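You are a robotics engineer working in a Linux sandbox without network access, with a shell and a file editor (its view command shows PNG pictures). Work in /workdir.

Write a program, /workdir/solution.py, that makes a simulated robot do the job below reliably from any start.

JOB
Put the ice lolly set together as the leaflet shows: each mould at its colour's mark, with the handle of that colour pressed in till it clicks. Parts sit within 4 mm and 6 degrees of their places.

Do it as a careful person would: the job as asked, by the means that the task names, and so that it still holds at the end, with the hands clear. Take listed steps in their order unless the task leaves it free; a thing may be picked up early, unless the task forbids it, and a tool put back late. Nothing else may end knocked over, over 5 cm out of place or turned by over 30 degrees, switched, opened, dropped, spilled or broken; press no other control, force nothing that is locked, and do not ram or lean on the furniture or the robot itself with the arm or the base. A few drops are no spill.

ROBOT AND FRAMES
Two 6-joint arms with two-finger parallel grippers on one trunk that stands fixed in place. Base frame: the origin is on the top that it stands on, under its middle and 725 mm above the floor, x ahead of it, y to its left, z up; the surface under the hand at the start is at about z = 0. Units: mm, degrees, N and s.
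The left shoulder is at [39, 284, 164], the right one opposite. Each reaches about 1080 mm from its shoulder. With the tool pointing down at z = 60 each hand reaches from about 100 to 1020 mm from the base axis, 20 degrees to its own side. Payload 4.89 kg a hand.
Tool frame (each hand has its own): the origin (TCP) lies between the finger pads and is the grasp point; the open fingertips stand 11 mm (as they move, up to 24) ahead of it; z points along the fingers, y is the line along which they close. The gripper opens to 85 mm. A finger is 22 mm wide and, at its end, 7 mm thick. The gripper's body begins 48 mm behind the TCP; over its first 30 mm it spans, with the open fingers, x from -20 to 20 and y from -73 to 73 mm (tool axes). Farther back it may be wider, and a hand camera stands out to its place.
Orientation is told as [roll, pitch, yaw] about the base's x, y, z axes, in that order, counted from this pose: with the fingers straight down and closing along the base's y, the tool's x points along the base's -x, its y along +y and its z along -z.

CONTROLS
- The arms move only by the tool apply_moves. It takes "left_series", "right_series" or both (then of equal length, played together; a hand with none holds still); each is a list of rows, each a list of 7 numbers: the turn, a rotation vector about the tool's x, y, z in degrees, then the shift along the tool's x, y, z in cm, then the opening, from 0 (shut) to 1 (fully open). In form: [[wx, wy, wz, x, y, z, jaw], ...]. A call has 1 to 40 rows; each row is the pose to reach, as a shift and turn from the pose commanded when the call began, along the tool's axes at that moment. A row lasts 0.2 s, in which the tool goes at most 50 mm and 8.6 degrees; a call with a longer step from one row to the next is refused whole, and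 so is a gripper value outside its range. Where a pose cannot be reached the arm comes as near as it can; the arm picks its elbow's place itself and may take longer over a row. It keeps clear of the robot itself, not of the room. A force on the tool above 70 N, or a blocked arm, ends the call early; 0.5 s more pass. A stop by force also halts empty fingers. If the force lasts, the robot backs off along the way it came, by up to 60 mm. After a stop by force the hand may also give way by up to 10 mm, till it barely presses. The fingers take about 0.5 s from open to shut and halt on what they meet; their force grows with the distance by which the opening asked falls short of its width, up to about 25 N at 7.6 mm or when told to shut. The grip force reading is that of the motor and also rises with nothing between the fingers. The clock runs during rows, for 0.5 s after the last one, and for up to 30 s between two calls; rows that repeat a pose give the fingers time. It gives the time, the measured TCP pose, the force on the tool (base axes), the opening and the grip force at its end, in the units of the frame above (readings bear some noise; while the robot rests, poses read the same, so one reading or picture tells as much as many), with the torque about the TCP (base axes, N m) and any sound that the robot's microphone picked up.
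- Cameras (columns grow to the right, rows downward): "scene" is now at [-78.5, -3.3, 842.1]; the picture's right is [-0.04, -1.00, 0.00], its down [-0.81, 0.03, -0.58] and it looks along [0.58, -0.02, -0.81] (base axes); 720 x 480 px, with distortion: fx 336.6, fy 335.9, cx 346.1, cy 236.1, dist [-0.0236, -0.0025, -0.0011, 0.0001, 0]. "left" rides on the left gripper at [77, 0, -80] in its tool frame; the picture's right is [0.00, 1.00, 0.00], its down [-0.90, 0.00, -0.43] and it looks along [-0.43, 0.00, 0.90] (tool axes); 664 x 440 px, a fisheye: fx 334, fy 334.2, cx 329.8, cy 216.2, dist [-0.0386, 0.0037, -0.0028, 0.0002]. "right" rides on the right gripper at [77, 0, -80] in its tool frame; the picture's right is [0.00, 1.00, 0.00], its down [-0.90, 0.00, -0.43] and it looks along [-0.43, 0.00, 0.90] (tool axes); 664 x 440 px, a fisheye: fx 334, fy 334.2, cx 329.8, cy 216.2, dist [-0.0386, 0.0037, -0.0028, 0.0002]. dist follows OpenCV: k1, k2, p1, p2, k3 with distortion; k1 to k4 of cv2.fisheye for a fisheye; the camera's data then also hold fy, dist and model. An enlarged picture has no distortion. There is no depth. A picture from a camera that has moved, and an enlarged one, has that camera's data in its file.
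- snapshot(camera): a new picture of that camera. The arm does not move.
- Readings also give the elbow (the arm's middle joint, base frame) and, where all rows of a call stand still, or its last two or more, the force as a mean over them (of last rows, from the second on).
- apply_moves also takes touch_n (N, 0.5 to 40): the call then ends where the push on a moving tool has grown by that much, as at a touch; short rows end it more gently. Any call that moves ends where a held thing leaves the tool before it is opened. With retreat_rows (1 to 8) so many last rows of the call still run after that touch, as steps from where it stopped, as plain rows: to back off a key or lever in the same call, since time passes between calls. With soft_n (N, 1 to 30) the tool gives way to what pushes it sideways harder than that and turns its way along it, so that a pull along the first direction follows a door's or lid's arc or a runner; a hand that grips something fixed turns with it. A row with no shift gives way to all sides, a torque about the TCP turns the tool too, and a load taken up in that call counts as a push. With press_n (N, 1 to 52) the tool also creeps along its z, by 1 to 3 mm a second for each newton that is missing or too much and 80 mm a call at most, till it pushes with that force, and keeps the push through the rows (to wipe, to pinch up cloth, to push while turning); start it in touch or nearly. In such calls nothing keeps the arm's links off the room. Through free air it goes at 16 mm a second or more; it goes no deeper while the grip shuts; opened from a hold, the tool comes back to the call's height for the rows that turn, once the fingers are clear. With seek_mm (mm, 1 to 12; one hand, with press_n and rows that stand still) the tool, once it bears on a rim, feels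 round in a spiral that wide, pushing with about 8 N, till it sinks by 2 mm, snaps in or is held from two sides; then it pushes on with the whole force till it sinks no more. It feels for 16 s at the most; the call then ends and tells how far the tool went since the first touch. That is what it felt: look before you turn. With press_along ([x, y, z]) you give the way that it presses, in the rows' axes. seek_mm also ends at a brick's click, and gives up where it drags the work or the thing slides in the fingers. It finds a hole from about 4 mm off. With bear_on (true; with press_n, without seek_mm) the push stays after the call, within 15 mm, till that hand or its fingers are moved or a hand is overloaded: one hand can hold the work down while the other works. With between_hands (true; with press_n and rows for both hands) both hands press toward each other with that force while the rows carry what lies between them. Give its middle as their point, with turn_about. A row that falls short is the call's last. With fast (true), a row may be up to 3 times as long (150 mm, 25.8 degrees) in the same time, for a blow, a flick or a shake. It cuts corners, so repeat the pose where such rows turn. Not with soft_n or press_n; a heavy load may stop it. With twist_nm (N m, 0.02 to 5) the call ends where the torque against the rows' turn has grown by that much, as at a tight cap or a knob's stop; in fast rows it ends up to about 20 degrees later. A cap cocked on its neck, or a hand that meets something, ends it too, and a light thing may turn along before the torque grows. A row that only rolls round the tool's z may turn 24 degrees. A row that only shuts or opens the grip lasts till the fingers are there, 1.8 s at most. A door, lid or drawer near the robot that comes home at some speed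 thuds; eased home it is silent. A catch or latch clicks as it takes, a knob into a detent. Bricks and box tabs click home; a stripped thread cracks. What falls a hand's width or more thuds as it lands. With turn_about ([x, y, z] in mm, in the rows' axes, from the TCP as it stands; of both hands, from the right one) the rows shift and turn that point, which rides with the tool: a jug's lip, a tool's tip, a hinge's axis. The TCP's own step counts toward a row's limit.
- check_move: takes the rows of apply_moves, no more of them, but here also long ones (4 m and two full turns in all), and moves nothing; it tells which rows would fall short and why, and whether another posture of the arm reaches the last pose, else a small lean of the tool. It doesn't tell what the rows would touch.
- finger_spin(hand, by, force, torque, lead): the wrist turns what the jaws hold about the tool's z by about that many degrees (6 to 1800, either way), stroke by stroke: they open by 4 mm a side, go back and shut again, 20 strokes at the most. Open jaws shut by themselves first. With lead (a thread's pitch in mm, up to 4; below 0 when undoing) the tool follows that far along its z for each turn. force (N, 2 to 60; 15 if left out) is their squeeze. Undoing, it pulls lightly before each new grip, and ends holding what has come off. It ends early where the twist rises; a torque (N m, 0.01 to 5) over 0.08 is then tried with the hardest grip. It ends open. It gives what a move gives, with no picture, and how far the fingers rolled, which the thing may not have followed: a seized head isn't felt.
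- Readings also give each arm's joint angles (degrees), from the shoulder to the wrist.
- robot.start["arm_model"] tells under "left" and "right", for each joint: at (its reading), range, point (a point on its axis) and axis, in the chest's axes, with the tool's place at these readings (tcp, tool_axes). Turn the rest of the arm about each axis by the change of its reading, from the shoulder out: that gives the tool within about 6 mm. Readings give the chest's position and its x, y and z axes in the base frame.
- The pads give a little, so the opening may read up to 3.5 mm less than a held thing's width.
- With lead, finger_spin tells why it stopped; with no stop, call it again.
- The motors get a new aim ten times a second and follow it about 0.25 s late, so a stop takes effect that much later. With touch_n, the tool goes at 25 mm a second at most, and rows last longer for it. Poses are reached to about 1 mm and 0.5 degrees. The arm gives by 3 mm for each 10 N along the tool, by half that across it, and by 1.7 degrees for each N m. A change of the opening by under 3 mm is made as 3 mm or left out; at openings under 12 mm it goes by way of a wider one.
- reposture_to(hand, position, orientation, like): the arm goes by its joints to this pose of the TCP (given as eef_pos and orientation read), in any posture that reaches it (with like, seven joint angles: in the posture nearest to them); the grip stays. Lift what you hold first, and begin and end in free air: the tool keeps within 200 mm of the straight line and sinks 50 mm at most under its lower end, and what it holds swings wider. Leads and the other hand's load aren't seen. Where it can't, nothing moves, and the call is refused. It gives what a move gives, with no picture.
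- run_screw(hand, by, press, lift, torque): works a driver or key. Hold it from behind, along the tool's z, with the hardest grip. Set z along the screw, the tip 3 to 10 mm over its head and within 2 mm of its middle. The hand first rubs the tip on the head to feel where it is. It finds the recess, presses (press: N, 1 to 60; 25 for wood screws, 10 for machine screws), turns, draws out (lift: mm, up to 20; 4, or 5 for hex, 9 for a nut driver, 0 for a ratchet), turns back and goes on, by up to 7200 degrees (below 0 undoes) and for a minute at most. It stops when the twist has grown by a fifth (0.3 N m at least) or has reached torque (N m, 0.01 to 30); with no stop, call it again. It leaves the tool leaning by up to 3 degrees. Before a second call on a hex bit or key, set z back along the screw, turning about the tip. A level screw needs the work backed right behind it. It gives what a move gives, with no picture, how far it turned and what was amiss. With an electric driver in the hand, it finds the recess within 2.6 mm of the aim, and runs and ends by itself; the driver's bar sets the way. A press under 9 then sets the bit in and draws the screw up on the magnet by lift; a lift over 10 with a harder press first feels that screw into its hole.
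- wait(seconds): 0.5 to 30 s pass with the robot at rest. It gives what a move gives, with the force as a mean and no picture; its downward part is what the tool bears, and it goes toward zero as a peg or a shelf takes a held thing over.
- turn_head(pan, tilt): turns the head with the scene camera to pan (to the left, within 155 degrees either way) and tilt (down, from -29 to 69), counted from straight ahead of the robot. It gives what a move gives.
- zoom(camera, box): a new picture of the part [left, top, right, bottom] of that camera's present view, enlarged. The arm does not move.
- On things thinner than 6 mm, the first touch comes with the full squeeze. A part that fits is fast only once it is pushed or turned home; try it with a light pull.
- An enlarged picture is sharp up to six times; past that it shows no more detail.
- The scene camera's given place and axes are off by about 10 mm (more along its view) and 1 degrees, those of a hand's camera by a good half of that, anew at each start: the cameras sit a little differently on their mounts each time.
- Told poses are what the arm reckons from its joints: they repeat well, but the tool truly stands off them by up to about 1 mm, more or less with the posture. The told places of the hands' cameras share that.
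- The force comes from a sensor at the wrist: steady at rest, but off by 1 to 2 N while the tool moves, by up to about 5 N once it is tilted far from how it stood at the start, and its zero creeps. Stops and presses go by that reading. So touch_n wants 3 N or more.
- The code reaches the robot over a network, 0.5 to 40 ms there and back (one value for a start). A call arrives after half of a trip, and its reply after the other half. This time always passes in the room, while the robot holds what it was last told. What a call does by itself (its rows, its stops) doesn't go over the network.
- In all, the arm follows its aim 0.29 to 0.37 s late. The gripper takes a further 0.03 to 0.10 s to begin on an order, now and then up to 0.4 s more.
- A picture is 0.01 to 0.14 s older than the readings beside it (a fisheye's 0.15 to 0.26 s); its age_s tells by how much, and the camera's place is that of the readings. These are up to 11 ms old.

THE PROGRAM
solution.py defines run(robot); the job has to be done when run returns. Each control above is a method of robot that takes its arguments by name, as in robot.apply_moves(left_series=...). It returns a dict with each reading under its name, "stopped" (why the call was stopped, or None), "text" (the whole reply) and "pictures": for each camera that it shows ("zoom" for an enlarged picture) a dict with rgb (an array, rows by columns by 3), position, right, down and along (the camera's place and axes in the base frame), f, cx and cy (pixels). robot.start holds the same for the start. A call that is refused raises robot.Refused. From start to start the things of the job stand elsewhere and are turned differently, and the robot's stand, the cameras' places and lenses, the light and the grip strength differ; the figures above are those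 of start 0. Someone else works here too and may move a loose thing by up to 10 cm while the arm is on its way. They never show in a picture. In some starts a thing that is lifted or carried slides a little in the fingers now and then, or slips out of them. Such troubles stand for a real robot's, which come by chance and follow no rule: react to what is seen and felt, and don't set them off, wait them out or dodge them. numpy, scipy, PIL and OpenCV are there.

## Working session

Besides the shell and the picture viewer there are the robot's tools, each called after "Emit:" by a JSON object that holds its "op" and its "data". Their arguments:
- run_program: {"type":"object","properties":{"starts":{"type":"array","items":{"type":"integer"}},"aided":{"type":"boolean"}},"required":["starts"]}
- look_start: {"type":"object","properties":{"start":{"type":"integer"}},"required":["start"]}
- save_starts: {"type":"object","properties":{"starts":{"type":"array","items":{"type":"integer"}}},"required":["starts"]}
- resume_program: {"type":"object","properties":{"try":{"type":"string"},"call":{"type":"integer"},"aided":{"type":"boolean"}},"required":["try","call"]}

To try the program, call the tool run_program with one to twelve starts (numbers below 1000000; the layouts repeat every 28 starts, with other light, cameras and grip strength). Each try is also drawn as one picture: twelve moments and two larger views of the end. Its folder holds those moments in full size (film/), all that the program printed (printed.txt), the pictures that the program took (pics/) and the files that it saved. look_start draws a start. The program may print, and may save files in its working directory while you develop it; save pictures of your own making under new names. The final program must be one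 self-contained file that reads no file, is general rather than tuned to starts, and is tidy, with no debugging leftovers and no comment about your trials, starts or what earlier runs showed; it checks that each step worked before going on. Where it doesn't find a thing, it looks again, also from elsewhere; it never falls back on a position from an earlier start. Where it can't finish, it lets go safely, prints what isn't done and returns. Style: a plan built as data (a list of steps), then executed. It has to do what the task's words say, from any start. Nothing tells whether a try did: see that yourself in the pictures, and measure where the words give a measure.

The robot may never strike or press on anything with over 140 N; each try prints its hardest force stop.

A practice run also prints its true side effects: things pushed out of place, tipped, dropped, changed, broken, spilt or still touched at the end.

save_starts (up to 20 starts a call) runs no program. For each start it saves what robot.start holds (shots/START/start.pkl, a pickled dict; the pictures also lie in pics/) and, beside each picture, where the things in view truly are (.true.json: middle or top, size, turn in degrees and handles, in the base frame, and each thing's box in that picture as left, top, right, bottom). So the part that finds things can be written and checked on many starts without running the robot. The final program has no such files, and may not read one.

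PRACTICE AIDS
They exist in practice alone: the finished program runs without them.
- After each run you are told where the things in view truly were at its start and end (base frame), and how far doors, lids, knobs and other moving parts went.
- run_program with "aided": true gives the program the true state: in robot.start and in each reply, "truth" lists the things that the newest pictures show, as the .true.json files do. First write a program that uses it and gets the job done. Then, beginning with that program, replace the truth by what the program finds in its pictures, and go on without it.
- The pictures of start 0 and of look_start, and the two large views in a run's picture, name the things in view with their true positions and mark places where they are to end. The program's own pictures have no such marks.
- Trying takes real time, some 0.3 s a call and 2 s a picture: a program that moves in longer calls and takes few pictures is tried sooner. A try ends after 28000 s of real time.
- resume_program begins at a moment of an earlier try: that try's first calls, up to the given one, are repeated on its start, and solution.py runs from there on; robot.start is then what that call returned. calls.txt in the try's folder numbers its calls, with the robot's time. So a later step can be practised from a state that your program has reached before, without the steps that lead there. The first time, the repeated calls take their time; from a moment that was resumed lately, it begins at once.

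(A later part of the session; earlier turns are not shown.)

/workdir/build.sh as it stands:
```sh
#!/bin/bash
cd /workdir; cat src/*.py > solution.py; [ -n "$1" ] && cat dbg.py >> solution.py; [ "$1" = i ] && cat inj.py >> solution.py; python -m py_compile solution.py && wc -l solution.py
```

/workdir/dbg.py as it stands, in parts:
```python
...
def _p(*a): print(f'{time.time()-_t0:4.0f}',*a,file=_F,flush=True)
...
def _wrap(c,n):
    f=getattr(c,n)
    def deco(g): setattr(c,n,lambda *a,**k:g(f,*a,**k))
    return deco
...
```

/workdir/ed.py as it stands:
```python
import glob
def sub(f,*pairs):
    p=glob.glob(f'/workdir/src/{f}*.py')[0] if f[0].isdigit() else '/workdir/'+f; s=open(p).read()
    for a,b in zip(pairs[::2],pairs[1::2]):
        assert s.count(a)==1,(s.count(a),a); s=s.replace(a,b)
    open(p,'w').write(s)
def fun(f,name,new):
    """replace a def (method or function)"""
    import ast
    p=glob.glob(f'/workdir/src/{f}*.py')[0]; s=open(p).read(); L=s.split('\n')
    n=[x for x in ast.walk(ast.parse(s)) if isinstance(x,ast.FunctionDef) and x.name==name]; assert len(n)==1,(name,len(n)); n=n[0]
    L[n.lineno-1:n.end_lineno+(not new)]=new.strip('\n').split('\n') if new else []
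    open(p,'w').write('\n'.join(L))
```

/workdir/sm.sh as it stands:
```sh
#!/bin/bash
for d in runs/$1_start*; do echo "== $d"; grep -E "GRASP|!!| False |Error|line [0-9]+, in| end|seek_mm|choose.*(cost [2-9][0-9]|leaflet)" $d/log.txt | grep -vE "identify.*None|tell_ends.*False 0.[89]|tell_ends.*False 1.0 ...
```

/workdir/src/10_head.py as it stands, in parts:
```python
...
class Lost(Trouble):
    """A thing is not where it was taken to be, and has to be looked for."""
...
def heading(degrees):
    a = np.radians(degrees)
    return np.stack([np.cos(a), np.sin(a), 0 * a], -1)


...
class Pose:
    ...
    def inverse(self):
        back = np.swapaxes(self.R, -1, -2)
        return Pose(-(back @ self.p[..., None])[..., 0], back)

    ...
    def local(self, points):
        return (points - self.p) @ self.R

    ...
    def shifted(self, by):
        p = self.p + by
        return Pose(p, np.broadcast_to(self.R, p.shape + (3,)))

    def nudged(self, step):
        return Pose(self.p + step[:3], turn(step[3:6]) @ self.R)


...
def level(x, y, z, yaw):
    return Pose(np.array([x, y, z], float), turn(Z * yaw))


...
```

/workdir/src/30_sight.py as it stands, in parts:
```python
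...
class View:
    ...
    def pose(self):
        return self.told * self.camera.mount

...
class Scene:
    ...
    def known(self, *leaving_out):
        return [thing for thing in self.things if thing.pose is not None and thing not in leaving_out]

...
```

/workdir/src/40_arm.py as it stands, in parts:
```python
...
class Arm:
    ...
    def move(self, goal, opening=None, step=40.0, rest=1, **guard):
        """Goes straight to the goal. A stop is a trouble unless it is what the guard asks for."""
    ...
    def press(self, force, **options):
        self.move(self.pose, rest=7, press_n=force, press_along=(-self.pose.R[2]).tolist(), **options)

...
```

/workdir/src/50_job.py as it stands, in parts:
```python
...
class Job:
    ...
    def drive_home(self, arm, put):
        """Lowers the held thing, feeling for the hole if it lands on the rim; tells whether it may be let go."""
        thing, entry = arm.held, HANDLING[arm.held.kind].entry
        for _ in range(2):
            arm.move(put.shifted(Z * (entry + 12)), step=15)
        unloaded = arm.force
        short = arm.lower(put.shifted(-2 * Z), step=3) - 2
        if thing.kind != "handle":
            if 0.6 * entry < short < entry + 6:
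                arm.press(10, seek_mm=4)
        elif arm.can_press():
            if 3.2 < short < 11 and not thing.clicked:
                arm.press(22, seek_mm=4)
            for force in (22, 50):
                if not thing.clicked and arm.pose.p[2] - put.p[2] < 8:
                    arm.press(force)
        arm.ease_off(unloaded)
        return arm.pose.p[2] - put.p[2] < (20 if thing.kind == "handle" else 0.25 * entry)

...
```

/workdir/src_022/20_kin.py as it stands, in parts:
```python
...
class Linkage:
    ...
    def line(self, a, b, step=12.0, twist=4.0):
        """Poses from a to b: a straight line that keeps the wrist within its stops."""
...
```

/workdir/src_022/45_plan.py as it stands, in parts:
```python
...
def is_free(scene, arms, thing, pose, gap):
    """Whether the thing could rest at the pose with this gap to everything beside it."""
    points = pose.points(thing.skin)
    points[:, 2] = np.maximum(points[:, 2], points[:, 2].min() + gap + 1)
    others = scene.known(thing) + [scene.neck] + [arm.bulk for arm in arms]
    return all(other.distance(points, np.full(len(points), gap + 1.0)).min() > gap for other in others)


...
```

Emit:
{"op": "run_program", "data": {"starts": [5055,8034,14020,16823,19615,22426,25200,28002,30804,33613]}}

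```text
start 5055: the program ran to its end; ended at 732 s after 355 calls; force stops 0; side effects: none; picture: runs/024_start5055/film.png
truly, at the start (base frame, mm): lolly frame middle [390.0, 10.0, 30.0], turned 90.0 degrees; red lolly mould middle [508.0, -462.0, 18.0], turned -175.0 degrees; orange lolly mould middle [390.0, -350.0, 48.0], turned 90.0 degrees; yellow lolly mould middle [465.0, -210.0, 48.0], turned 90.0 degrees; green lolly mould middle [390.0, -210.0, 48.0], turned 90.0 degrees; blue lolly mould middle [390.0, -280.0, 48.0], turned 90.0 degrees; purple lolly mould middle [465.0, -280.0, 48.0], turned 90.0 degrees; red lolly handle middle [450.0, 185.0, 64.0], turned 90.0 degrees; orange lolly handle middle [610.0, 250.0, 64.0], turned 90.0 degrees; yellow lolly handle middle [530.0, 250.0, 64.0], turned 90.0 degrees; green lolly handle middle [610.0, 185.0, 64.0], turned 90.0 degrees; blue lolly handle middle [450.0, 250.0, 64.0], turned 90.0 degrees; purple lolly handle middle [530.0, 185.0, 64.0], turned 90.0 degrees; lolly leaflet middle [182.0, -128.0, 133.0], turned 91.0 degrees; lolly board middle [500.0, -50.0, 33.0], turned 90.0 degrees; lolly stand middle [550.0, -35.0, 39.0], turned 90.0 degrees
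truly, at the end (base frame, mm): lolly frame middle [550.0, -34.0, 56.0], turned 90.0 degrees; red lolly mould middle [549.0, -165.0, 58.0], turned 5.0 degrees; orange lolly mould middle [550.0, -111.0, 58.0], turned 75.0 degrees; yellow lolly mould middle [549.0, -60.0, 58.0], turned 90.0 degrees; green lolly mould middle [550.0, -8.0, 58.0], turned 106.0 degrees; blue lolly mould middle [550.0, 45.0, 58.0], turned 90.0 degrees; purple lolly mould middle [550.0, 97.0, 58.0], turned 120.0 degrees; red lolly handle middle [549.0, -165.0, 86.0], turned 60.0 degrees; orange lolly handle middle [550.0, -111.0, 86.0], turned 60.0 degrees; yellow lolly handle middle [549.0, -60.0, 86.0], turned 60.0 degrees; green lolly handle middle [550.0, -8.0, 86.0], turned 75.0 degrees; blue lolly handle middle [550.0, 45.0, 86.0], turned 75.0 degrees; purple lolly handle middle [550.0, 97.0, 86.0], turned 74.0 degrees
red mould to its mark: no hand can get at the red mould
The lolly set is put together.

start 8034: the program ran to its end; ended at 626 s after 337 calls; force stops 0; side effects: none; picture: runs/024_start8034/film.png
truly, at the start (base frame, mm): lolly frame middle [390.0, -90.0, 30.0], turned 90.0 degrees; red lolly mould middle [480.0, -513.0, 36.0], turned -37.0 degrees; orange lolly mould middle [353.0, -530.0, 18.0], turned 0.0 degrees; yellow lolly mould middle [465.0, -310.0, 48.0], turned 90.0 degrees; green lolly mould middle [390.0, -310.0, 48.0], turned 90.0 degrees; blue lolly mould middle [390.0, -380.0, 48.0], turned 90.0 degrees; purple lolly mould middle [465.0, -380.0, 48.0], turned 90.0 degrees; red lolly handle middle [450.0, 85.0, 64.0], turned 90.0 degrees; orange lolly handle middle [610.0, 150.0, 64.0], turned 90.0 degrees; yellow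 lolly handle middle [530.0, 150.0, 64.0], turned 90.0 degrees; green lolly handle middle [610.0, 85.0, 64.0], turned 90.0 degrees; blue lolly handle middle [450.0, 150.0, 64.0], turned 90.0 degrees; purple lolly handle middle [530.0, 85.0, 64.0], turned 90.0 degrees; lolly leaflet middle [198.0, -118.0, 133.0], turned 81.0 degrees; lolly board middle [500.0, -150.0, 33.0], turned 90.0 degrees; lolly stand middle [550.0, -135.0, 39.0], turned 90.0 degrees
truly, at the end (base frame, mm): lolly frame middle [551.0, -135.0, 56.0], turned 90.0 degrees; red lolly mould middle [550.0, -265.0, 58.0], turned 9.0 degrees; orange lolly mould middle [550.0, -213.0, 58.0], turned 141.0 degrees; yellow lolly mould middle [550.0, -160.0, 58.0], turned 90.0 degrees; green lolly mould middle [550.0, -109.0, 58.0], turned 105.0 degrees; blue lolly mould middle [550.0, -56.0, 58.0], turned 135.0 degrees; purple lolly mould middle [550.0, -6.0, 58.0], turned 119.0 degrees; red lolly handle middle [550.0, -265.0, 86.0], turned 76.0 degrees; orange lolly handle middle [550.0, -213.0, 86.0], turned 61.0 degrees; yellow lolly handle middle [550.0, -160.0, 86.0], turned 60.0 degrees; green lolly handle middle [550.0, -109.0, 86.0], turned 75.0 degrees; blue lolly handle middle [550.0, -56.0, 86.0], turned 75.0 degrees; purple lolly handle middle [550.0, -6.0, 86.0], turned 90.0 degrees
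The lolly set is put together.

start 14020: the program ran to its end; ended at 493 s after 276 calls; force stops 0; side effects: none; picture: runs/024_start14020/film.png
truly, at the start (base frame, mm): lolly frame middle [390.0, 10.0, 30.0], turned 90.0 degrees; red lolly mould middle [476.0, -387.0, 48.0], turned -151.0 degrees; orange lolly mould middle [361.0, -443.0, 36.0], turned -34.0 degrees; yellow lolly mould middle [465.0, -210.0, 48.0], turned 90.0 degrees; green lolly mould middle [390.0, -210.0, 48.0], turned 90.0 degrees; blue lolly mould middle [390.0, -280.0, 48.0], turned 90.0 degrees; purple lolly mould middle [465.0, -280.0, 48.0], turned 90.0 degrees; red lolly handle middle [450.0, 185.0, 64.0], turned 90.0 degrees; orange lolly handle middle [610.0, 250.0, 64.0], turned 90.0 degrees; yellow lolly handle middle [530.0, 250.0, 64.0], turned 90.0 degrees; green lolly handle middle [610.0, 185.0, 64.0], turned 90.0 degrees; blue lolly handle middle [450.0, 250.0, 64.0], turned 90.0 degrees; purple lolly handle middle [530.0, 185.0, 64.0], turned 90.0 degrees; lolly stand middle [550.0, -35.0, 39.0], turned 90.0 degrees; lolly board middle [500.0, -50.0, 33.0], turned 90.0 degrees; lolly leaflet middle [191.0, -140.0, 133.0], turned 89.0 degrees
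truly, at the end (base frame, mm): lolly frame middle [550.0, -35.0, 56.0], turned 90.0 degrees; red lolly mould middle [550.0, -165.0, 58.0], turned -151.0 degrees; orange lolly mould middle [549.0, -113.0, 58.0], turned -18.0 degrees; yellow lolly mould middle [551.0, -62.0, 58.0], turned 105.0 degrees; green lolly mould middle [550.0, -10.0, 58.0], turned 120.0 degrees; blue lolly mould middle [549.0, 44.0, 58.0], turned 121.0 degrees; purple lolly mould middle [548.0, 94.0, 58.0], turned 131.0 degrees; red lolly handle middle [550.0, -165.0, 86.0], turned 60.0 degrees; orange lolly handle middle [549.0, -113.0, 86.0], turned 49.0 degrees; yellow lolly handle middle [551.0, -62.0, 86.0], turned 60.0 degrees; green lolly handle middle [550.0, -10.0, 86.0], turned 75.0 degrees; blue lolly handle middle [549.0, 44.0, 86.0], turned 75.0 degrees; purple lolly handle middle [548.0, 94.0, 86.0], turned 75.0 degrees
The lolly set is put together.

start 16823: the program ran to its end; ended at 745 s after 384 calls; force stops 0; side effects: none; picture: runs/024_start16823/film.png
truly, at the start (base frame, mm): lolly frame middle [390.0, -90.0, 30.0], turned 90.0 degrees; red lolly mould middle [446.0, -532.0, 17.0], turned 2.0 degrees; orange lolly mould middle [373.0, -548.0, 36.0], turned -42.0 degrees; yellow lolly mould middle [465.0, -310.0, 48.0], turned 90.0 degrees; green lolly mould middle [390.0, -310.0, 48.0], turned 90.0 degrees; blue lolly mould middle [390.0, -380.0, 48.0], turned 90.0 degrees; purple lolly mould middle [465.0, -380.0, 48.0], turned 90.0 degrees; red lolly handle middle [450.0, 85.0, 64.0], turned 90.0 degrees; orange lolly handle middle [610.0, 150.0, 64.0], turned 90.0 degrees; yellow lolly handle middle [530.0, 150.0, 64.0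], turned 90.0 degrees; green lolly handle middle [610.0, 85.0, 64.0], turned 90.0 degrees; blue lolly handle middle [450.0, 150.0, 64.0], turned 90.0 degrees; purple lolly handle middle [530.0, 85.0, 64.0], turned 90.0 degrees; lolly stand middle [550.0, -135.0, 39.0], turned 90.0 degrees; lolly board middle [500.0, -150.0, 33.0], turned 90.0 degrees
truly, at the end (base frame, mm): lolly frame middle [549.0, -133.0, 56.0], turned 90.0 degrees; red lolly mould middle [549.0, -263.0, 58.0], turned -30.0 degrees; orange lolly mould middle [549.0, -211.0, 58.0], turned 42.0 degrees; yellow lolly mould middle [548.0, -159.0, 58.0], turned -153.0 degrees; green lolly mould middle [549.0, -107.0, 58.0], turned 75.0 degrees; blue lolly mould middle [550.0, -55.0, 58.0], turned 135.0 degrees; purple lolly mould middle [548.0, -4.0, 58.0], turned 134.0 degrees; red lolly handle middle [549.0, -263.0, 86.0], turned 76.0 degrees; orange lolly handle middle [549.0, -211.0, 86.0], turned 60.0 degrees; yellow lolly handle middle [548.0, -159.0, 86.0], turned 60.0 degrees; green lolly handle middle [549.0, -107.0, 86.0], turned 75.0 degrees; blue lolly handle middle [550.0, -55.0, 86.0], turned 75.0 degrees; purple lolly handle middle [548.0, -4.0, 86.0], turned 91.0 degrees
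orange mould to its mark: the orange mould slipped out of the fingers
yellow mould to its mark: the yellow mould slipped out of the fingers
The lolly set is put together.

start 19615: the program ran to its end; ended at 680 s after 360 calls; force stops 0; side effects: none; picture: runs/024_start19615/film.png
truly, at the start (base frame, mm): lolly frame middle [390.0, 10.0, 30.0], turned 90.0 degrees; red lolly mould middle [507.0, -462.0, 18.0], turned -175.0 degrees; orange lolly mould middle [390.0, -350.0, 48.0], turned 90.0 degrees; yellow lolly mould middle [465.0, -210.0, 48.0], turned 90.0 degrees; green lolly mould middle [390.0, -210.0, 48.0], turned 90.0 degrees; blue lolly mould middle [390.0, -280.0, 48.0], turned 90.0 degrees; purple lolly mould middle [465.0, -280.0, 48.0], turned 90.0 degrees; red lolly handle middle [450.0, 185.0, 64.0], turned 90.0 degrees; orange lolly handle middle [610.0, 250.0, 64.0], turned 90.0 degrees; yellow lolly handle middle [530.0, 250.0, 64.0], turned 90.0 degrees; green lolly handle middle [610.0, 185.0, 64.0], turned 90.0 degrees; blue lolly handle middle [450.0, 250.0, 64.0], turned 90.0 degrees; purple lolly handle middle [530.0, 185.0, 64.0], turned 90.0 degrees; lolly leaflet middle [182.0, -129.0, 133.0], turned 91.0 degrees; lolly board middle [500.0, -50.0, 33.0], turned 90.0 degrees; lolly stand middle [550.0, -35.0, 39.0], turned 90.0 degrees
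truly, at the end (base frame, mm): lolly frame middle [552.0, -37.0, 56.0], turned 90.0 degrees; red lolly mould middle [552.0, -167.0, 58.0], turned -133.0 degrees; orange lolly mould middle [552.0, -114.0, 58.0], turned 105.0 degrees; yellow lolly mould middle [552.0, -63.0, 58.0], turned 90.0 degrees; green lolly mould middle [552.0, -12.0, 58.0], turned 105.0 degrees; blue lolly mould middle [551.0, 42.0, 58.0], turned 89.0 degrees; purple lolly mould middle [551.0, 93.0, 58.0], turned 120.0 degrees; red lolly handle middle [552.0, -167.0, 86.0], turned 60.0 degrees; orange lolly handle middle [552.0, -114.0, 86.0], turned 60.0 degrees; yellow lolly handle middle [552.0, -63.0, 86.0], turned 60.0 degrees; green lolly handle middle [552.0, -12.0, 86.0], turned 76.0 degrees; blue lolly handle middle [551.0, 42.0, 86.0], turned 75.0 degrees; purple lolly handle middle [551.0, 93.0, 86.0], turned 74.0 degrees
red mould to its mark: the red mould does not sit in its place
The lolly set is put together.

start 22426: the program ran to its end; ended at 658 s after 335 calls; force stops 0; side effects: none; picture: runs/024_start22426/film.png
truly, at the start (base frame, mm): lolly frame middle [390.0, -90.0, 30.0], turned 90.0 degrees; red lolly mould middle [480.0, -513.0, 36.0], turned -37.0 degrees; orange lolly mould middle [353.0, -530.0, 18.0], turned 0.0 degrees; yellow lolly mould middle [465.0, -310.0, 48.0], turned 90.0 degrees; green lolly mould middle [390.0, -310.0, 48.0], turned 90.0 degrees; blue lolly mould middle [390.0, -380.0, 48.0], turned 90.0 degrees; purple lolly mould middle [465.0, -380.0, 48.0], turned 90.0 degrees; red lolly handle middle [450.0, 85.0, 64.0], turned 90.0 degrees; orange lolly handle middle [610.0, 150.0, 64.0], turned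 90.0 degrees; yellow lolly handle middle [530.0, 150.0, 64.0], turned 90.0 degrees; green lolly handle middle [610.0, 85.0, 64.0], turned 90.0 degrees; blue lolly handle middle [450.0, 150.0, 64.0], turned 90.0 degrees; purple lolly handle middle [530.0, 85.0, 64.0], turned 90.0 degrees; lolly leaflet middle [198.0, -118.0, 133.0], turned 81.0 degrees; lolly board middle [500.0, -150.0, 33.0], turned 90.0 degrees; lolly stand middle [550.0, -135.0, 39.0], turned 90.0 degrees
truly, at the end (base frame, mm): lolly frame middle [550.0, -135.0, 56.0], turned 90.0 degrees; red lolly mould middle [550.0, -265.0, 58.0], turned -22.0 degrees; orange lolly mould middle [549.0, -212.0, 58.0], turned 124.0 degrees; yellow lolly mould middle [549.0, -161.0, 58.0], turned 90.0 degrees; green lolly mould middle [550.0, -109.0, 58.0], turned 105.0 degrees; blue lolly mould middle [551.0, -56.0, 58.0], turned 135.0 degrees; purple lolly mould middle [550.0, -5.0, 58.0], turned 121.0 degrees; red lolly handle middle [550.0, -265.0, 86.0], turned 74.0 degrees; orange lolly handle middle [549.0, -212.0, 86.0], turned 60.0 degrees; yellow lolly handle middle [549.0, -161.0, 86.0], turned 60.0 degrees; green lolly handle middle [550.0, -109.0, 86.0], turned 75.0 degrees; blue lolly handle middle [551.0, -56.0, 86.0], turned 75.0 degrees; purple lolly handle middle [550.0, -5.0, 86.0], turned 89.0 degrees
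The lolly set is put together.

start 25200: the program ran to its end; ended at 469 s after 272 calls; force stops 0; side effects: none; picture: runs/024_start25200/film.png
truly, at the start (base frame, mm): lolly frame middle [390.0, 10.0, 30.0], turned 90.0 degrees; red lolly mould middle [514.0, -368.0, 48.0], turned -30.0 degrees; orange lolly mould middle [367.0, -383.0, 48.0], turned 2.0 degrees; yellow lolly mould middle [465.0, -210.0, 48.0], turned 90.0 degrees; green lolly mould middle [390.0, -210.0, 48.0], turned 90.0 degrees; blue lolly mould middle [390.0, -280.0, 48.0], turned 90.0 degrees; purple lolly mould middle [514.0, -302.0, 48.0], turned 13.0 degrees; red lolly handle middle [450.0, 185.0, 64.0], turned 90.0 degrees; orange lolly handle middle [610.0, 250.0, 64.0], turned 90.0 degrees; yellow lolly handle middle [530.0, 250.0, 64.0], turned 90.0 degrees; green lolly handle middle [610.0, 185.0, 64.0], turned 90.0 degrees; blue lolly handle middle [450.0, 250.0, 64.0], turned 90.0 degrees; purple lolly handle middle [530.0, 185.0, 64.0], turned 90.0 degrees; lolly board middle [500.0, -50.0, 33.0], turned 90.0 degrees; lolly stand middle [550.0, -35.0, 39.0], turned 90.0 degrees
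truly, at the end (base frame, mm): lolly frame middle [551.0, -35.0, 56.0], turned 90.0 degrees; red lolly mould middle [549.0, -165.0, 58.0], turned -15.0 degrees; orange lolly mould middle [551.0, -113.0, 58.0], turned -28.0 degrees; yellow lolly mould middle [551.0, -61.0, 58.0], turned 90.0 degrees; green lolly mould middle [550.0, -9.0, 58.0], turned 105.0 degrees; blue lolly mould middle [550.0, 43.0, 58.0], turned 119.0 degrees; purple lolly mould middle [551.0, 94.0, 58.0], turned 12.0 degrees; red lolly handle middle [549.0, -165.0, 86.0], turned 60.0 degrees; orange lolly handle middle [551.0, -113.0, 86.0], turned 60.0 degrees; yellow lolly handle middle [551.0, -61.0, 86.0], turned 60.0 degrees; green lolly handle middle [550.0, -9.0, 86.0], turned 75.0 degrees; blue lolly handle middle [550.0, 43.0, 86.0], turned 75.0 degrees; purple lolly handle middle [551.0, 94.0, 86.0], turned 74.0 degrees
The lolly set is put together.

start 28002: the program ran to its end; ended at 503 s after 288 calls; force stops 0; side effects: none; picture: runs/024_start28002/film.png
truly, at the start (base frame, mm): lolly frame middle [390.0, 10.0, 30.0], turned 90.0 degrees; red lolly mould middle [486.0, -440.0, 36.0], turned -80.0 degrees; orange lolly mould middle [399.0, -421.0, 36.0], turned 65.0 degrees; yellow lolly mould middle [465.0, -210.0, 48.0], turned 90.0 degrees; green lolly mould middle [390.0, -210.0, 48.0], turned 90.0 degrees; blue lolly mould middle [390.0, -280.0, 48.0], turned 90.0 degrees; purple lolly mould middle [465.0, -280.0, 48.0], turned 90.0 degrees; red lolly handle middle [450.0, 185.0, 64.0], turned 90.0 degrees; orange lolly handle middle [610.0, 250.0, 64.0], turned 90.0 degrees; yellow lolly handle middle [530.0, 250.0, 64.0], turned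 90.0 degrees; green lolly handle middle [610.0, 185.0, 64.0], turned 90.0 degrees; blue lolly handle middle [450.0, 250.0, 64.0], turned 90.0 degrees; purple lolly handle middle [530.0, 185.0, 64.0], turned 90.0 degrees; lolly stand middle [550.0, -35.0, 39.0], turned 90.0 degrees; lolly board middle [500.0, -50.0, 33.0], turned 90.0 degrees; lolly leaflet middle [197.0, -128.0, 133.0], turned 95.0 degrees
truly, at the end (base frame, mm): lolly frame middle [550.0, -34.0, 56.0], turned 90.0 degrees; red lolly mould middle [549.0, -164.0, 58.0], turned -64.0 degrees; orange lolly mould middle [549.0, -113.0, 58.0], turned 79.0 degrees; yellow lolly mould middle [549.0, -60.0, 58.0], turned 121.0 degrees; green lolly mould middle [550.0, -7.0, 58.0], turned 104.0 degrees; blue lolly mould middle [550.0, 44.0, 58.0], turned 104.0 degrees; purple lolly mould middle [550.0, 97.0, 58.0], turned 118.0 degrees; red lolly handle middle [549.0, -164.0, 86.0], turned 60.0 degrees; orange lolly handle middle [549.0, -113.0, 86.0], turned 60.0 degrees; yellow lolly handle middle [549.0, -60.0, 86.0], turned 60.0 degrees; green lolly handle middle [550.0, -7.0, 86.0], turned 74.0 degrees; blue lolly handle middle [550.0, 44.0, 86.0], turned 75.0 degrees; purple lolly handle middle [550.0, 97.0, 86.0], turned 74.0 degrees
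yellow mould to its mark: the yellow mould slipped out of the fingers
The lolly set is put together.

start 30804: the program ran to its end; ended at 514 s after 288 calls; force stops 0; side effects: none; picture: runs/024_start30804/film.png
truly, at the start (base frame, mm): lolly frame middle [390.0, 10.0, 30.0], turned 90.0 degrees; red lolly mould middle [465.0, -350.0, 48.0], turned 90.0 degrees; orange lolly mould middle [422.0, -414.0, 36.0], turned -36.0 degrees; yellow lolly mould middle [465.0, -210.0, 48.0], turned 90.0 degrees; green lolly mould middle [390.0, -210.0, 48.0], turned 90.0 degrees; blue lolly mould middle [390.0, -280.0, 48.0], turned 90.0 degrees; purple lolly mould middle [504.0, -283.0, 48.0], turned 37.0 degrees; red lolly handle middle [450.0, 185.0, 64.0], turned 90.0 degrees; orange lolly handle middle [610.0, 250.0, 64.0], turned 90.0 degrees; yellow lolly handle middle [530.0, 250.0, 64.0], turned 90.0 degrees; green lolly handle middle [610.0, 185.0, 64.0], turned 90.0 degrees; blue lolly handle middle [450.0, 250.0, 64.0], turned 90.0 degrees; purple lolly handle middle [530.0, 185.0, 64.0], turned 90.0 degrees; lolly stand middle [550.0, -35.0, 39.0], turned 90.0 degrees
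truly, at the end (base frame, mm): lolly frame middle [551.0, -34.0, 56.0], turned 90.0 degrees; red lolly mould middle [550.0, -163.0, 58.0], turned 120.0 degrees; orange lolly mould middle [550.0, -112.0, 58.0], turned -6.0 degrees; yellow lolly mould middle [550.0, -60.0, 58.0], turned 90.0 degrees; green lolly mould middle [549.0, -7.0, 58.0], turned 105.0 degrees; blue lolly mould middle [551.0, 44.0, 58.0], turned 120.0 degrees; purple lolly mould middle [550.0, 96.0, 58.0], turned 68.0 degrees; red lolly handle middle [550.0, -163.0, 86.0], turned 60.0 degrees; orange lolly handle middle [550.0, -112.0, 86.0], turned 60.0 degrees; yellow lolly handle middle [550.0, -60.0, 86.0], turned 60.0 degrees; green lolly handle middle [549.0, -7.0, 86.0], turned 75.0 degrees; blue lolly handle middle [551.0, 44.0, 86.0], turned 75.0 degrees; purple lolly handle middle [550.0, 96.0, 86.0], turned 75.0 degrees
The lolly set is put together.

start 33613: the program ran to its end; ended at 479 s after 279 calls; force stops 0; side effects: none; picture: runs/024_start33613/film.png
truly, at the start (base frame, mm): lolly frame middle [339.0, -141.0, 30.0], turned 135.0 degrees; red lolly mould middle [709.0, -370.0, 36.0], turned 69.0 degrees; orange lolly mould middle [631.0, -467.0, 36.0], turned -97.0 degrees; yellow lolly mould middle [548.0, -244.0, 48.0], turned 135.0 degrees; green lolly mould middle [495.0, -297.0, 48.0], turned 135.0 degrees; blue lolly mould middle [544.0, -346.0, 48.0], turned 135.0 degrees; purple lolly mould middle [598.0, -293.0, 48.0], turned 135.0 degrees; red lolly handle middle [258.0, 25.0, 64.0], turned 135.0 degrees; orange lolly handle middle [325.0, 184.0, 64.0], turned 135.0 degrees; yellow lolly handle middle [269.0, 127.0, 64.0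], turned 135.0 degrees; green lolly handle middle [371.0, 138.0, 64.0], turned 135.0 degrees; blue lolly handle middle [212.0, 71.0, 64.0], turned 135.0 degrees; purple lolly handle middle [315.0, 81.0, 64.0], turned 135.0 degrees; lolly leaflet middle [335.0, -396.0, 133.0], turned 137.0 degrees; lolly stand middle [484.0, -60.0, 39.0], turned 135.0 degrees; lolly board middle [460.0, -106.0, 33.0], turned 135.0 degrees
truly, at the end (base frame, mm): lolly frame middle [483.0, -61.0, 56.0], turned 135.0 degrees; red lolly mould middle [576.0, -153.0, 58.0], turned 56.0 degrees; orange lolly mould middle [540.0, -115.0, 58.0], turned -97.0 degrees; yellow lolly mould middle [501.0, -79.0, 58.0], turned 150.0 degrees; green lolly mould middle [465.0, -42.0, 58.0], turned 150.0 degrees; blue lolly mould middle [430.0, -5.0, 58.0], turned 150.0 degrees; purple lolly mould middle [392.0, 31.0, 58.0], turned 150.0 degrees; red lolly handle middle [576.0, -153.0, 86.0], turned 150.0 degrees; orange lolly handle middle [540.0, -115.0, 86.0], turned 120.0 degrees; yellow lolly handle middle [501.0, -79.0, 86.0], turned 135.0 degrees; green lolly handle middle [465.0, -42.0, 86.0], turned 114.0 degrees; blue lolly handle middle [430.0, -5.0, 86.0], turned 150.0 degrees; purple lolly handle middle [392.0, 31.0, 86.0], turned 135.0 degrees
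The lolly set is put together.
```

```bash
cd /workdir && ./sm.sh 024 12 | grep -v " end$" | sed 's/ true None//' | head -70; n=$(grep -n "TROUBLE" runs/024_start19615/log.txt | head -1 | cut -d: -f1); sed -n "$((n-24)),$((n+8))p" runs/024_start19615/log.txt | sed -e 's/q \[[^]]*\]//; s/  */ /g; s/ true None//' | cut -c1-190
```

```text
== runs/024_start14020
20 # find_leaflet [0, 1] False 0.80 leaflet: [185.8 -134.9 0. ]
69 # find_ends [1, 2, 3, 4, 5] False 0.84 board: [499.8 -48.7 0. ]
72 # find_ends [1, 2, 3, 4, 5] False 0.83 stand: [550.3 -34. 0. ]
72 # find_ends [1, 2, 3, 4, 5] False 0.97 frame: [389.3 10.3 30. ]
76 # find_leaflet [0, 1, 2, 3, 4, 5] False 0.66 leaflet: [188.5 -142.9 0. ]
== runs/024_start16823
18 # find_ends [1] False 0.88 stand: [548.9 -131.1 0. ]
19 # find_leaflet [0, 1] False 0.82 leaflet: [186.7 -45.9 0. ]
51 # find_ends [1, 2, 3, 4, 5] False 0.87 board: [500.2 -149.3 0. ]
54 # find_ends [1, 2, 3, 4, 5] False 0.84 stand: [550.5 -134.8 0. ]
54 # find_ends [1, 2, 3, 4, 5] False 0.98 frame: [389.7 -90.1 30. ]
373 GRASP redM  seen [-0.2 -0. 2.8] 2.5
417 !! TROUBLE the orangeM slipped out of the fingers
493 r seek [-0.4, -0.2, -33.2]
520 !! TROUBLE the yellowM slipped out of the fingers
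547 == choose yellowM right 31>75 cost 41 [550.4 -161.6 58. ]
602 GRASP yellowM  seen [5.1 0. 7.3] 13.4
676 r seek [0.8, 7.5, -3.6]
== runs/024_start19615
19 # find_ends [1] False 0.88 stand: [553.7 -34.7 0. ]
20 # find_leaflet [0, 1] False 0.82 leaflet: [186.5 -130.3 0. ]
51 # find_ends [1, 2, 3, 4, 5] False 0.81 board: [500.4 -50.4 0. ]
54 # find_ends [1, 2, 3, 4, 5] False 0.85 stand: [550.9 -35.9 0. ]
54 # find_ends [1, 2, 3, 4, 5] False 0.97 frame: [390.2 9.7 30. ]
454 r seek [3.7, -4.1, 0.1]
466 !! TROUBLE the redM does not sit in its place
848 # tell_ends [63] False 0.78 orangeH: [610.5 250. 64. ]
902 # tell_ends [67] False 0.79 yellowH: [530.7 249.6 64. ]
== runs/024_start22426
12 # find_ends [1] False 0.86 stand: [557.5 -129.1 0. ]
38 # find_ends [1, 2, 3, 4, 5] False 0.84 board: [500. -150. 0.]
42 # find_ends [1, 2, 3, 4, 5] False 0.86 stand: [550.3 -135.2 0. ]
43 # find_ends [1, 2, 3, 4, 5] False 0.98 frame: [389.8 -89.9 30. ]
515 r seek [-2.1, 1, -34.3]
== runs/024_start25200
16 # find_ends [1] False 0.87 stand: [549. -39.6 0. ]
47 # find_ends [1, 2, 3, 4, 5] False 0.82 board: [500.2 -50.2 0. ]
50 # find_ends [1, 2, 3, 4, 5] False 0.85 stand: [550.6 -35.4 0. ]
50 # find_ends [1, 2, 3, 4, 5] False 0.96 frame: [389.9 9.9 30. ]
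548 # tell_ends [41] False 0.71 orangeH: [610. 250.1 64. ]
== runs/024_start28002
12 # find_ends [1] False 0.53 stand: [558.8 -31.6 0. ]
33 # find_ends [1, 2, 3, 4] False 0.88 board: [500.1 -49.5 0. ]
35 # find_ends [1, 2, 3, 4] False 0.77 stand: [550.3 -34.4 0. ]
35 # find_ends [1, 2, 3, 4] False 0.96 frame: [389.8 10.9 30. ]
39 # find_leaflet [0, 1, 2, 3, 4] False 0.74 leaflet: [192.8 -125.9 0. ]
307 !! TROUBLE the yellowM slipped out of the fingers
496 l seek [1.8, -1.7, -33.9]
754 GRASP greenH  seen [-0.7 -0.9 -1.3] 1.8
857 GRASP purpleH  seen [-0.4 -1. -0. ] 1.8
== runs/024_start30804
13 # find_ends [1] False 0.65 stand: [547.6 -30.1 0. ]
41 # find_ends [1, 2, 3, 4, 5] False 0.82 board: [500.1 -48.8 0. ]
45 # find_ends [1, 2, 3, 4, 5] False 0.76 stand: [550.4 -34. 0. ]
45 # find_ends [1, 2, 3, 4, 5] False 0.96 frame: [389.6 10.8 30. ]
== runs/024_start33613
12 # find_ends [1] False 0.94 stand: [484.6 -59. 0. ]
39 # find_ends [1, 2, 3, 4, 5] False 0.86 board: [459. -105.9 0. ]
42 # find_ends [1, 2, 3, 4, 5] False 0.88 stand: [483.9 -59.7 0. ]
42 # find_ends [1, 2, 3, 4, 5] False 0.97 frame: [338.7 -141.6 30. ]
657 GRASP yellowH  seen [0.7 -0.9 0.2] 1.8
716 # check_grasp [50] False 0.15 greenH: [471.2 -66.2 185.1]
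717 GRASP greenH  seen [-1.3 -6.8 13.2] 10.9
== runs/024_start5055
18 # find_ends [1] False 0.87 stand: [551.4 -35. 0. ]
47 # find_ends [1, 2, 3, 4, 5] False 0.80 board: [499.9 -49.3 0. ]
49 # find_ends [1, 2, 3, 4, 5] False 0.89 stand: [550. -34.5 0. ]
49 # find_ends [1, 2, 3, 4, 5] False 0.95 frame: [389.3 10.3 30. ]
51 # find_leaflet [0, 1, 2, 3, 4, 5] False 0.69 leaflet: [178. -129.8 0. ]
 340 r set_opening [ 515. -544.3 112. ] d [0.1 0.1 0.1] tilt 20 F [ 0.6 -0.1 -0.5] w 55.1 
 347 r travel [ 511.1 -504. 72.4] d [-0. -0.1 -0.8] tilt 60 F [ 0.9 -1.8 -1. ] w 55.1 
 350 r lower [ 511.1 -504. 24.4] d [-0. 0.1 0.4] tilt 60 F [ 0.1 -1.8 -0.6] w 55.1 {'touch_n': 6} 
 353 r set_opening [ 511.1 -503.9 24.8] d [0.1 0. 0. ] tilt 60 F [ 0.4 -2.3 -1.1] w 34.8 
 357 r pick_up [ 511.2 -503.9 120.8] d [-0.3 0.2 -0.1] tilt 60 F [ 0.4 -1.6 -1.1] w 34.8 
 363 r travel [ 510.9 -503.7 250.7] d [ 0.5 -0.5 0.2] tilt 60 F [ 0.3 -1.3 -1.4] w 34.8 
 369 r travel [ 460.3 -332.7 288.3] d [ 0.3 0.7 -0.6] tilt 35 F [ 1.4 -1.8 -1.1] w 34.8 
 373 r travel [ 569.1 -165.6 325.1] d [ 0. 0.6 -0. ] tilt 30 F [ 0.4 0.1 -1. ] w 34.8 
 376 r travel [ 569.1 -165.6 195.1] d [-0.4 -0.3 -0.1] tilt 30 F [ 1.4 0.1 -0.6] w 34.8 
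 379 pic 27 right check_grasp
 379 # check_grasp [27] True 0.82 red mould: [ 576.3 -165.8 153.8]
 379 grasp red mould true slide seen [0. 0. 0.] 0.0
 381 r travel [ 544.1 -165. 190. ] d [0.1 0.1 0.5] tilt 30 F [ 0.8 0.2 -1.1] w 34.8 
 382 r drive_home [ 544.1 -165. 149. ] d [-0.6 0.3 -0.7] tilt 30 F [ 1. 0. -1.1] w 34.8 
 384 r drive_home [ 544.1 -165. 149. ] d [ 0.5 -0.8 0.4] tilt 30 F [ 0.9 0.7 -0.5] w 34.8 
 391 r lower [ 544.1 -165. 97. ] d [ 0.6 -0.1 35.5] tilt 30 F [ 0.8 -0.3 -0.4] w 34.8 {'touch_n': 8.0} ['stopped in row 9 (right hand): the force on the tool changed by as much as was asked;
 454 r press [ 544.7 -165.1 132.5] d [ 3.7 -4. -32.2] tilt 30 F [-3.4 6. 5.9] w 34.4 {'press_n': 10, 'seek_mm': 4} ['the right tool went since the first touch: [3.7, -4.1, 0.1]']
 457 r ease_off [ 548.4 -169.1 102.5] d [ 0.3 -0.2 -2.2] tilt 30 F [-1.8 5.8 1.5] w 34.4 {'touch_n': 40} 
 462 r set_opening [ 548.7 -169.3 100.3] d [-0.7 0. 0.1] tilt 30 F [ 0.7 1.1 -1.1] w 47.7 
 464 r release [ 548. -169.3 196.4] d [ 0.8 -1. -1.2] tilt 30 F [ 1.2 -0.1 -1.1] w 47.7 
 466 pic 28 right seat
 466 # seat [28] True 0.75 red mould: [ 553.5 -168.1 58. ]
 466 # mouth 0.26 red mould: [ 553.5 -168.1 58. ]
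 466 !! lose __init__ red mould: [ 553.5 -168.1 58. ]
 466 !! TROUBLE the red mould does not sit in its place
 468 r set_opening [ 548.8 -170.3 195.2] d [ 0. 0. -0.1] tilt 30 F [ 1.1 -0.1 -1.4] w 59.6 
 469 pic 29 scene catch_up
 471 r travel [ 559.6 -168.1 262.3] d [ 0.7 -0. 0.4] tilt 0 F [ 0.2 -0.9 0.2] w 59.6 
 472 pic 30 right look_at
 474 pic 31 scene search
 474 # identify [31, 30] True 0.77 red mould: [ 553. -168.9 58. ]
 474 # mouth 0.33 red mould: [ 553. -168.9 58. ]
 475 pic 32 scene catch_up
```

```bash
cd /workdir && sed -i 's/identify.\*None|/identify.*None|find_ends|find_leaflet.*False|/' sm.sh && python - <<'E'
from ed import *
sub('50','''            if 0.6 * entry < short < entry + 6:
                arm.press(10, seek_mm=4)
''','''            for options in ({}, {"seek_mm": 4}):
                if 0.6 * entry < arm.pose.p[2] - put.p[2] < entry + 6:
                    arm.press(10, **options)
''')
E
cp inj.py inj_drop.py; cat > inj.py <<'E'

# ---- belief corruption (development only): the same as a thing having been moved
MAXBAD=14;_done=set();_rng=[None]
def _r(s):
    _rng[0]=_rng[0] or np.random.default_rng(int(abs(s.robot.start['left_eef_pos'][0])*10)); return _rng[0]
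def _shift(s,t,r,far):
    for _ in range(200):
        q=t.pose.nudged(np.r_[heading(r.random()*360)*r.uniform(15,far),0,0,r.normal()*(0 if t.round else 4)])
        if t.kind=='stand' or t.kind=='handle' or is_free(s.scene,[],t,q,1): return q*t.pose.inverse()
    return level(0,0,0,0)
@_wrap(Job,'pick_up')
def _(f,s,t):
    r=_r(s)
    if t not in _done:
        _done.add(t)
        if r.random()<{'frame':.5,'mould':.35,'handle':.2}[t.kind]:
            o=t.pose.p; t.pose=_shift(s,t,r,100)*t.pose; _p('!! INJECT moved',t,t.pose.p-o)
    return f(s,t)
@_wrap(Job,'seat')
def _(f,s,arm,put):
    t=arm.held; r=_r(s); sc=s.scene
    if (t,) not in _done:
        _done.add((t,)); u=r.random()
        if u<{'frame':.3,'mould':.12,'handle':.12}[t.kind]:
            on=[x for x in sc.known(t) if x is sc.stand or x.kind in('frame','mould','handle') and (np.abs(sc.stand.pose.local(x.pose.p))[:2]<(30,170)).all()]
            o=sc.stand.pose.p; T=_shift(s,sc.stand,r,60); put=T*put
            for x in on: x.pose=T*x.pose
            _p('!! INJECT stand moved, holding',t,sc.stand.pose.p-o)
        elif t.kind=='frame' and u<.85:
            ln=arm.linkage.line(arm.pose,put.shifted(Z*60)); k=int(r.random()*(len(ln)-1)); arm.move(ln[k]); arm.held=None; _p('!! INJECT drop',t,t.pose.p)
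            arm.move(ln[-1],opening=arm.width+10,step=20); t.pose=arm.pose*arm.grasp; raise Lost(t,'dropped on purpose')
    return f(s,arm,put)
_print=print
def print(*a,**k):
    if k or not ':' in a[0] or 'Not done' in a[0] or 'Error' in a[0]: _print(*a,**k)
E
./build.sh i
```

```text
1780 solution.py
```

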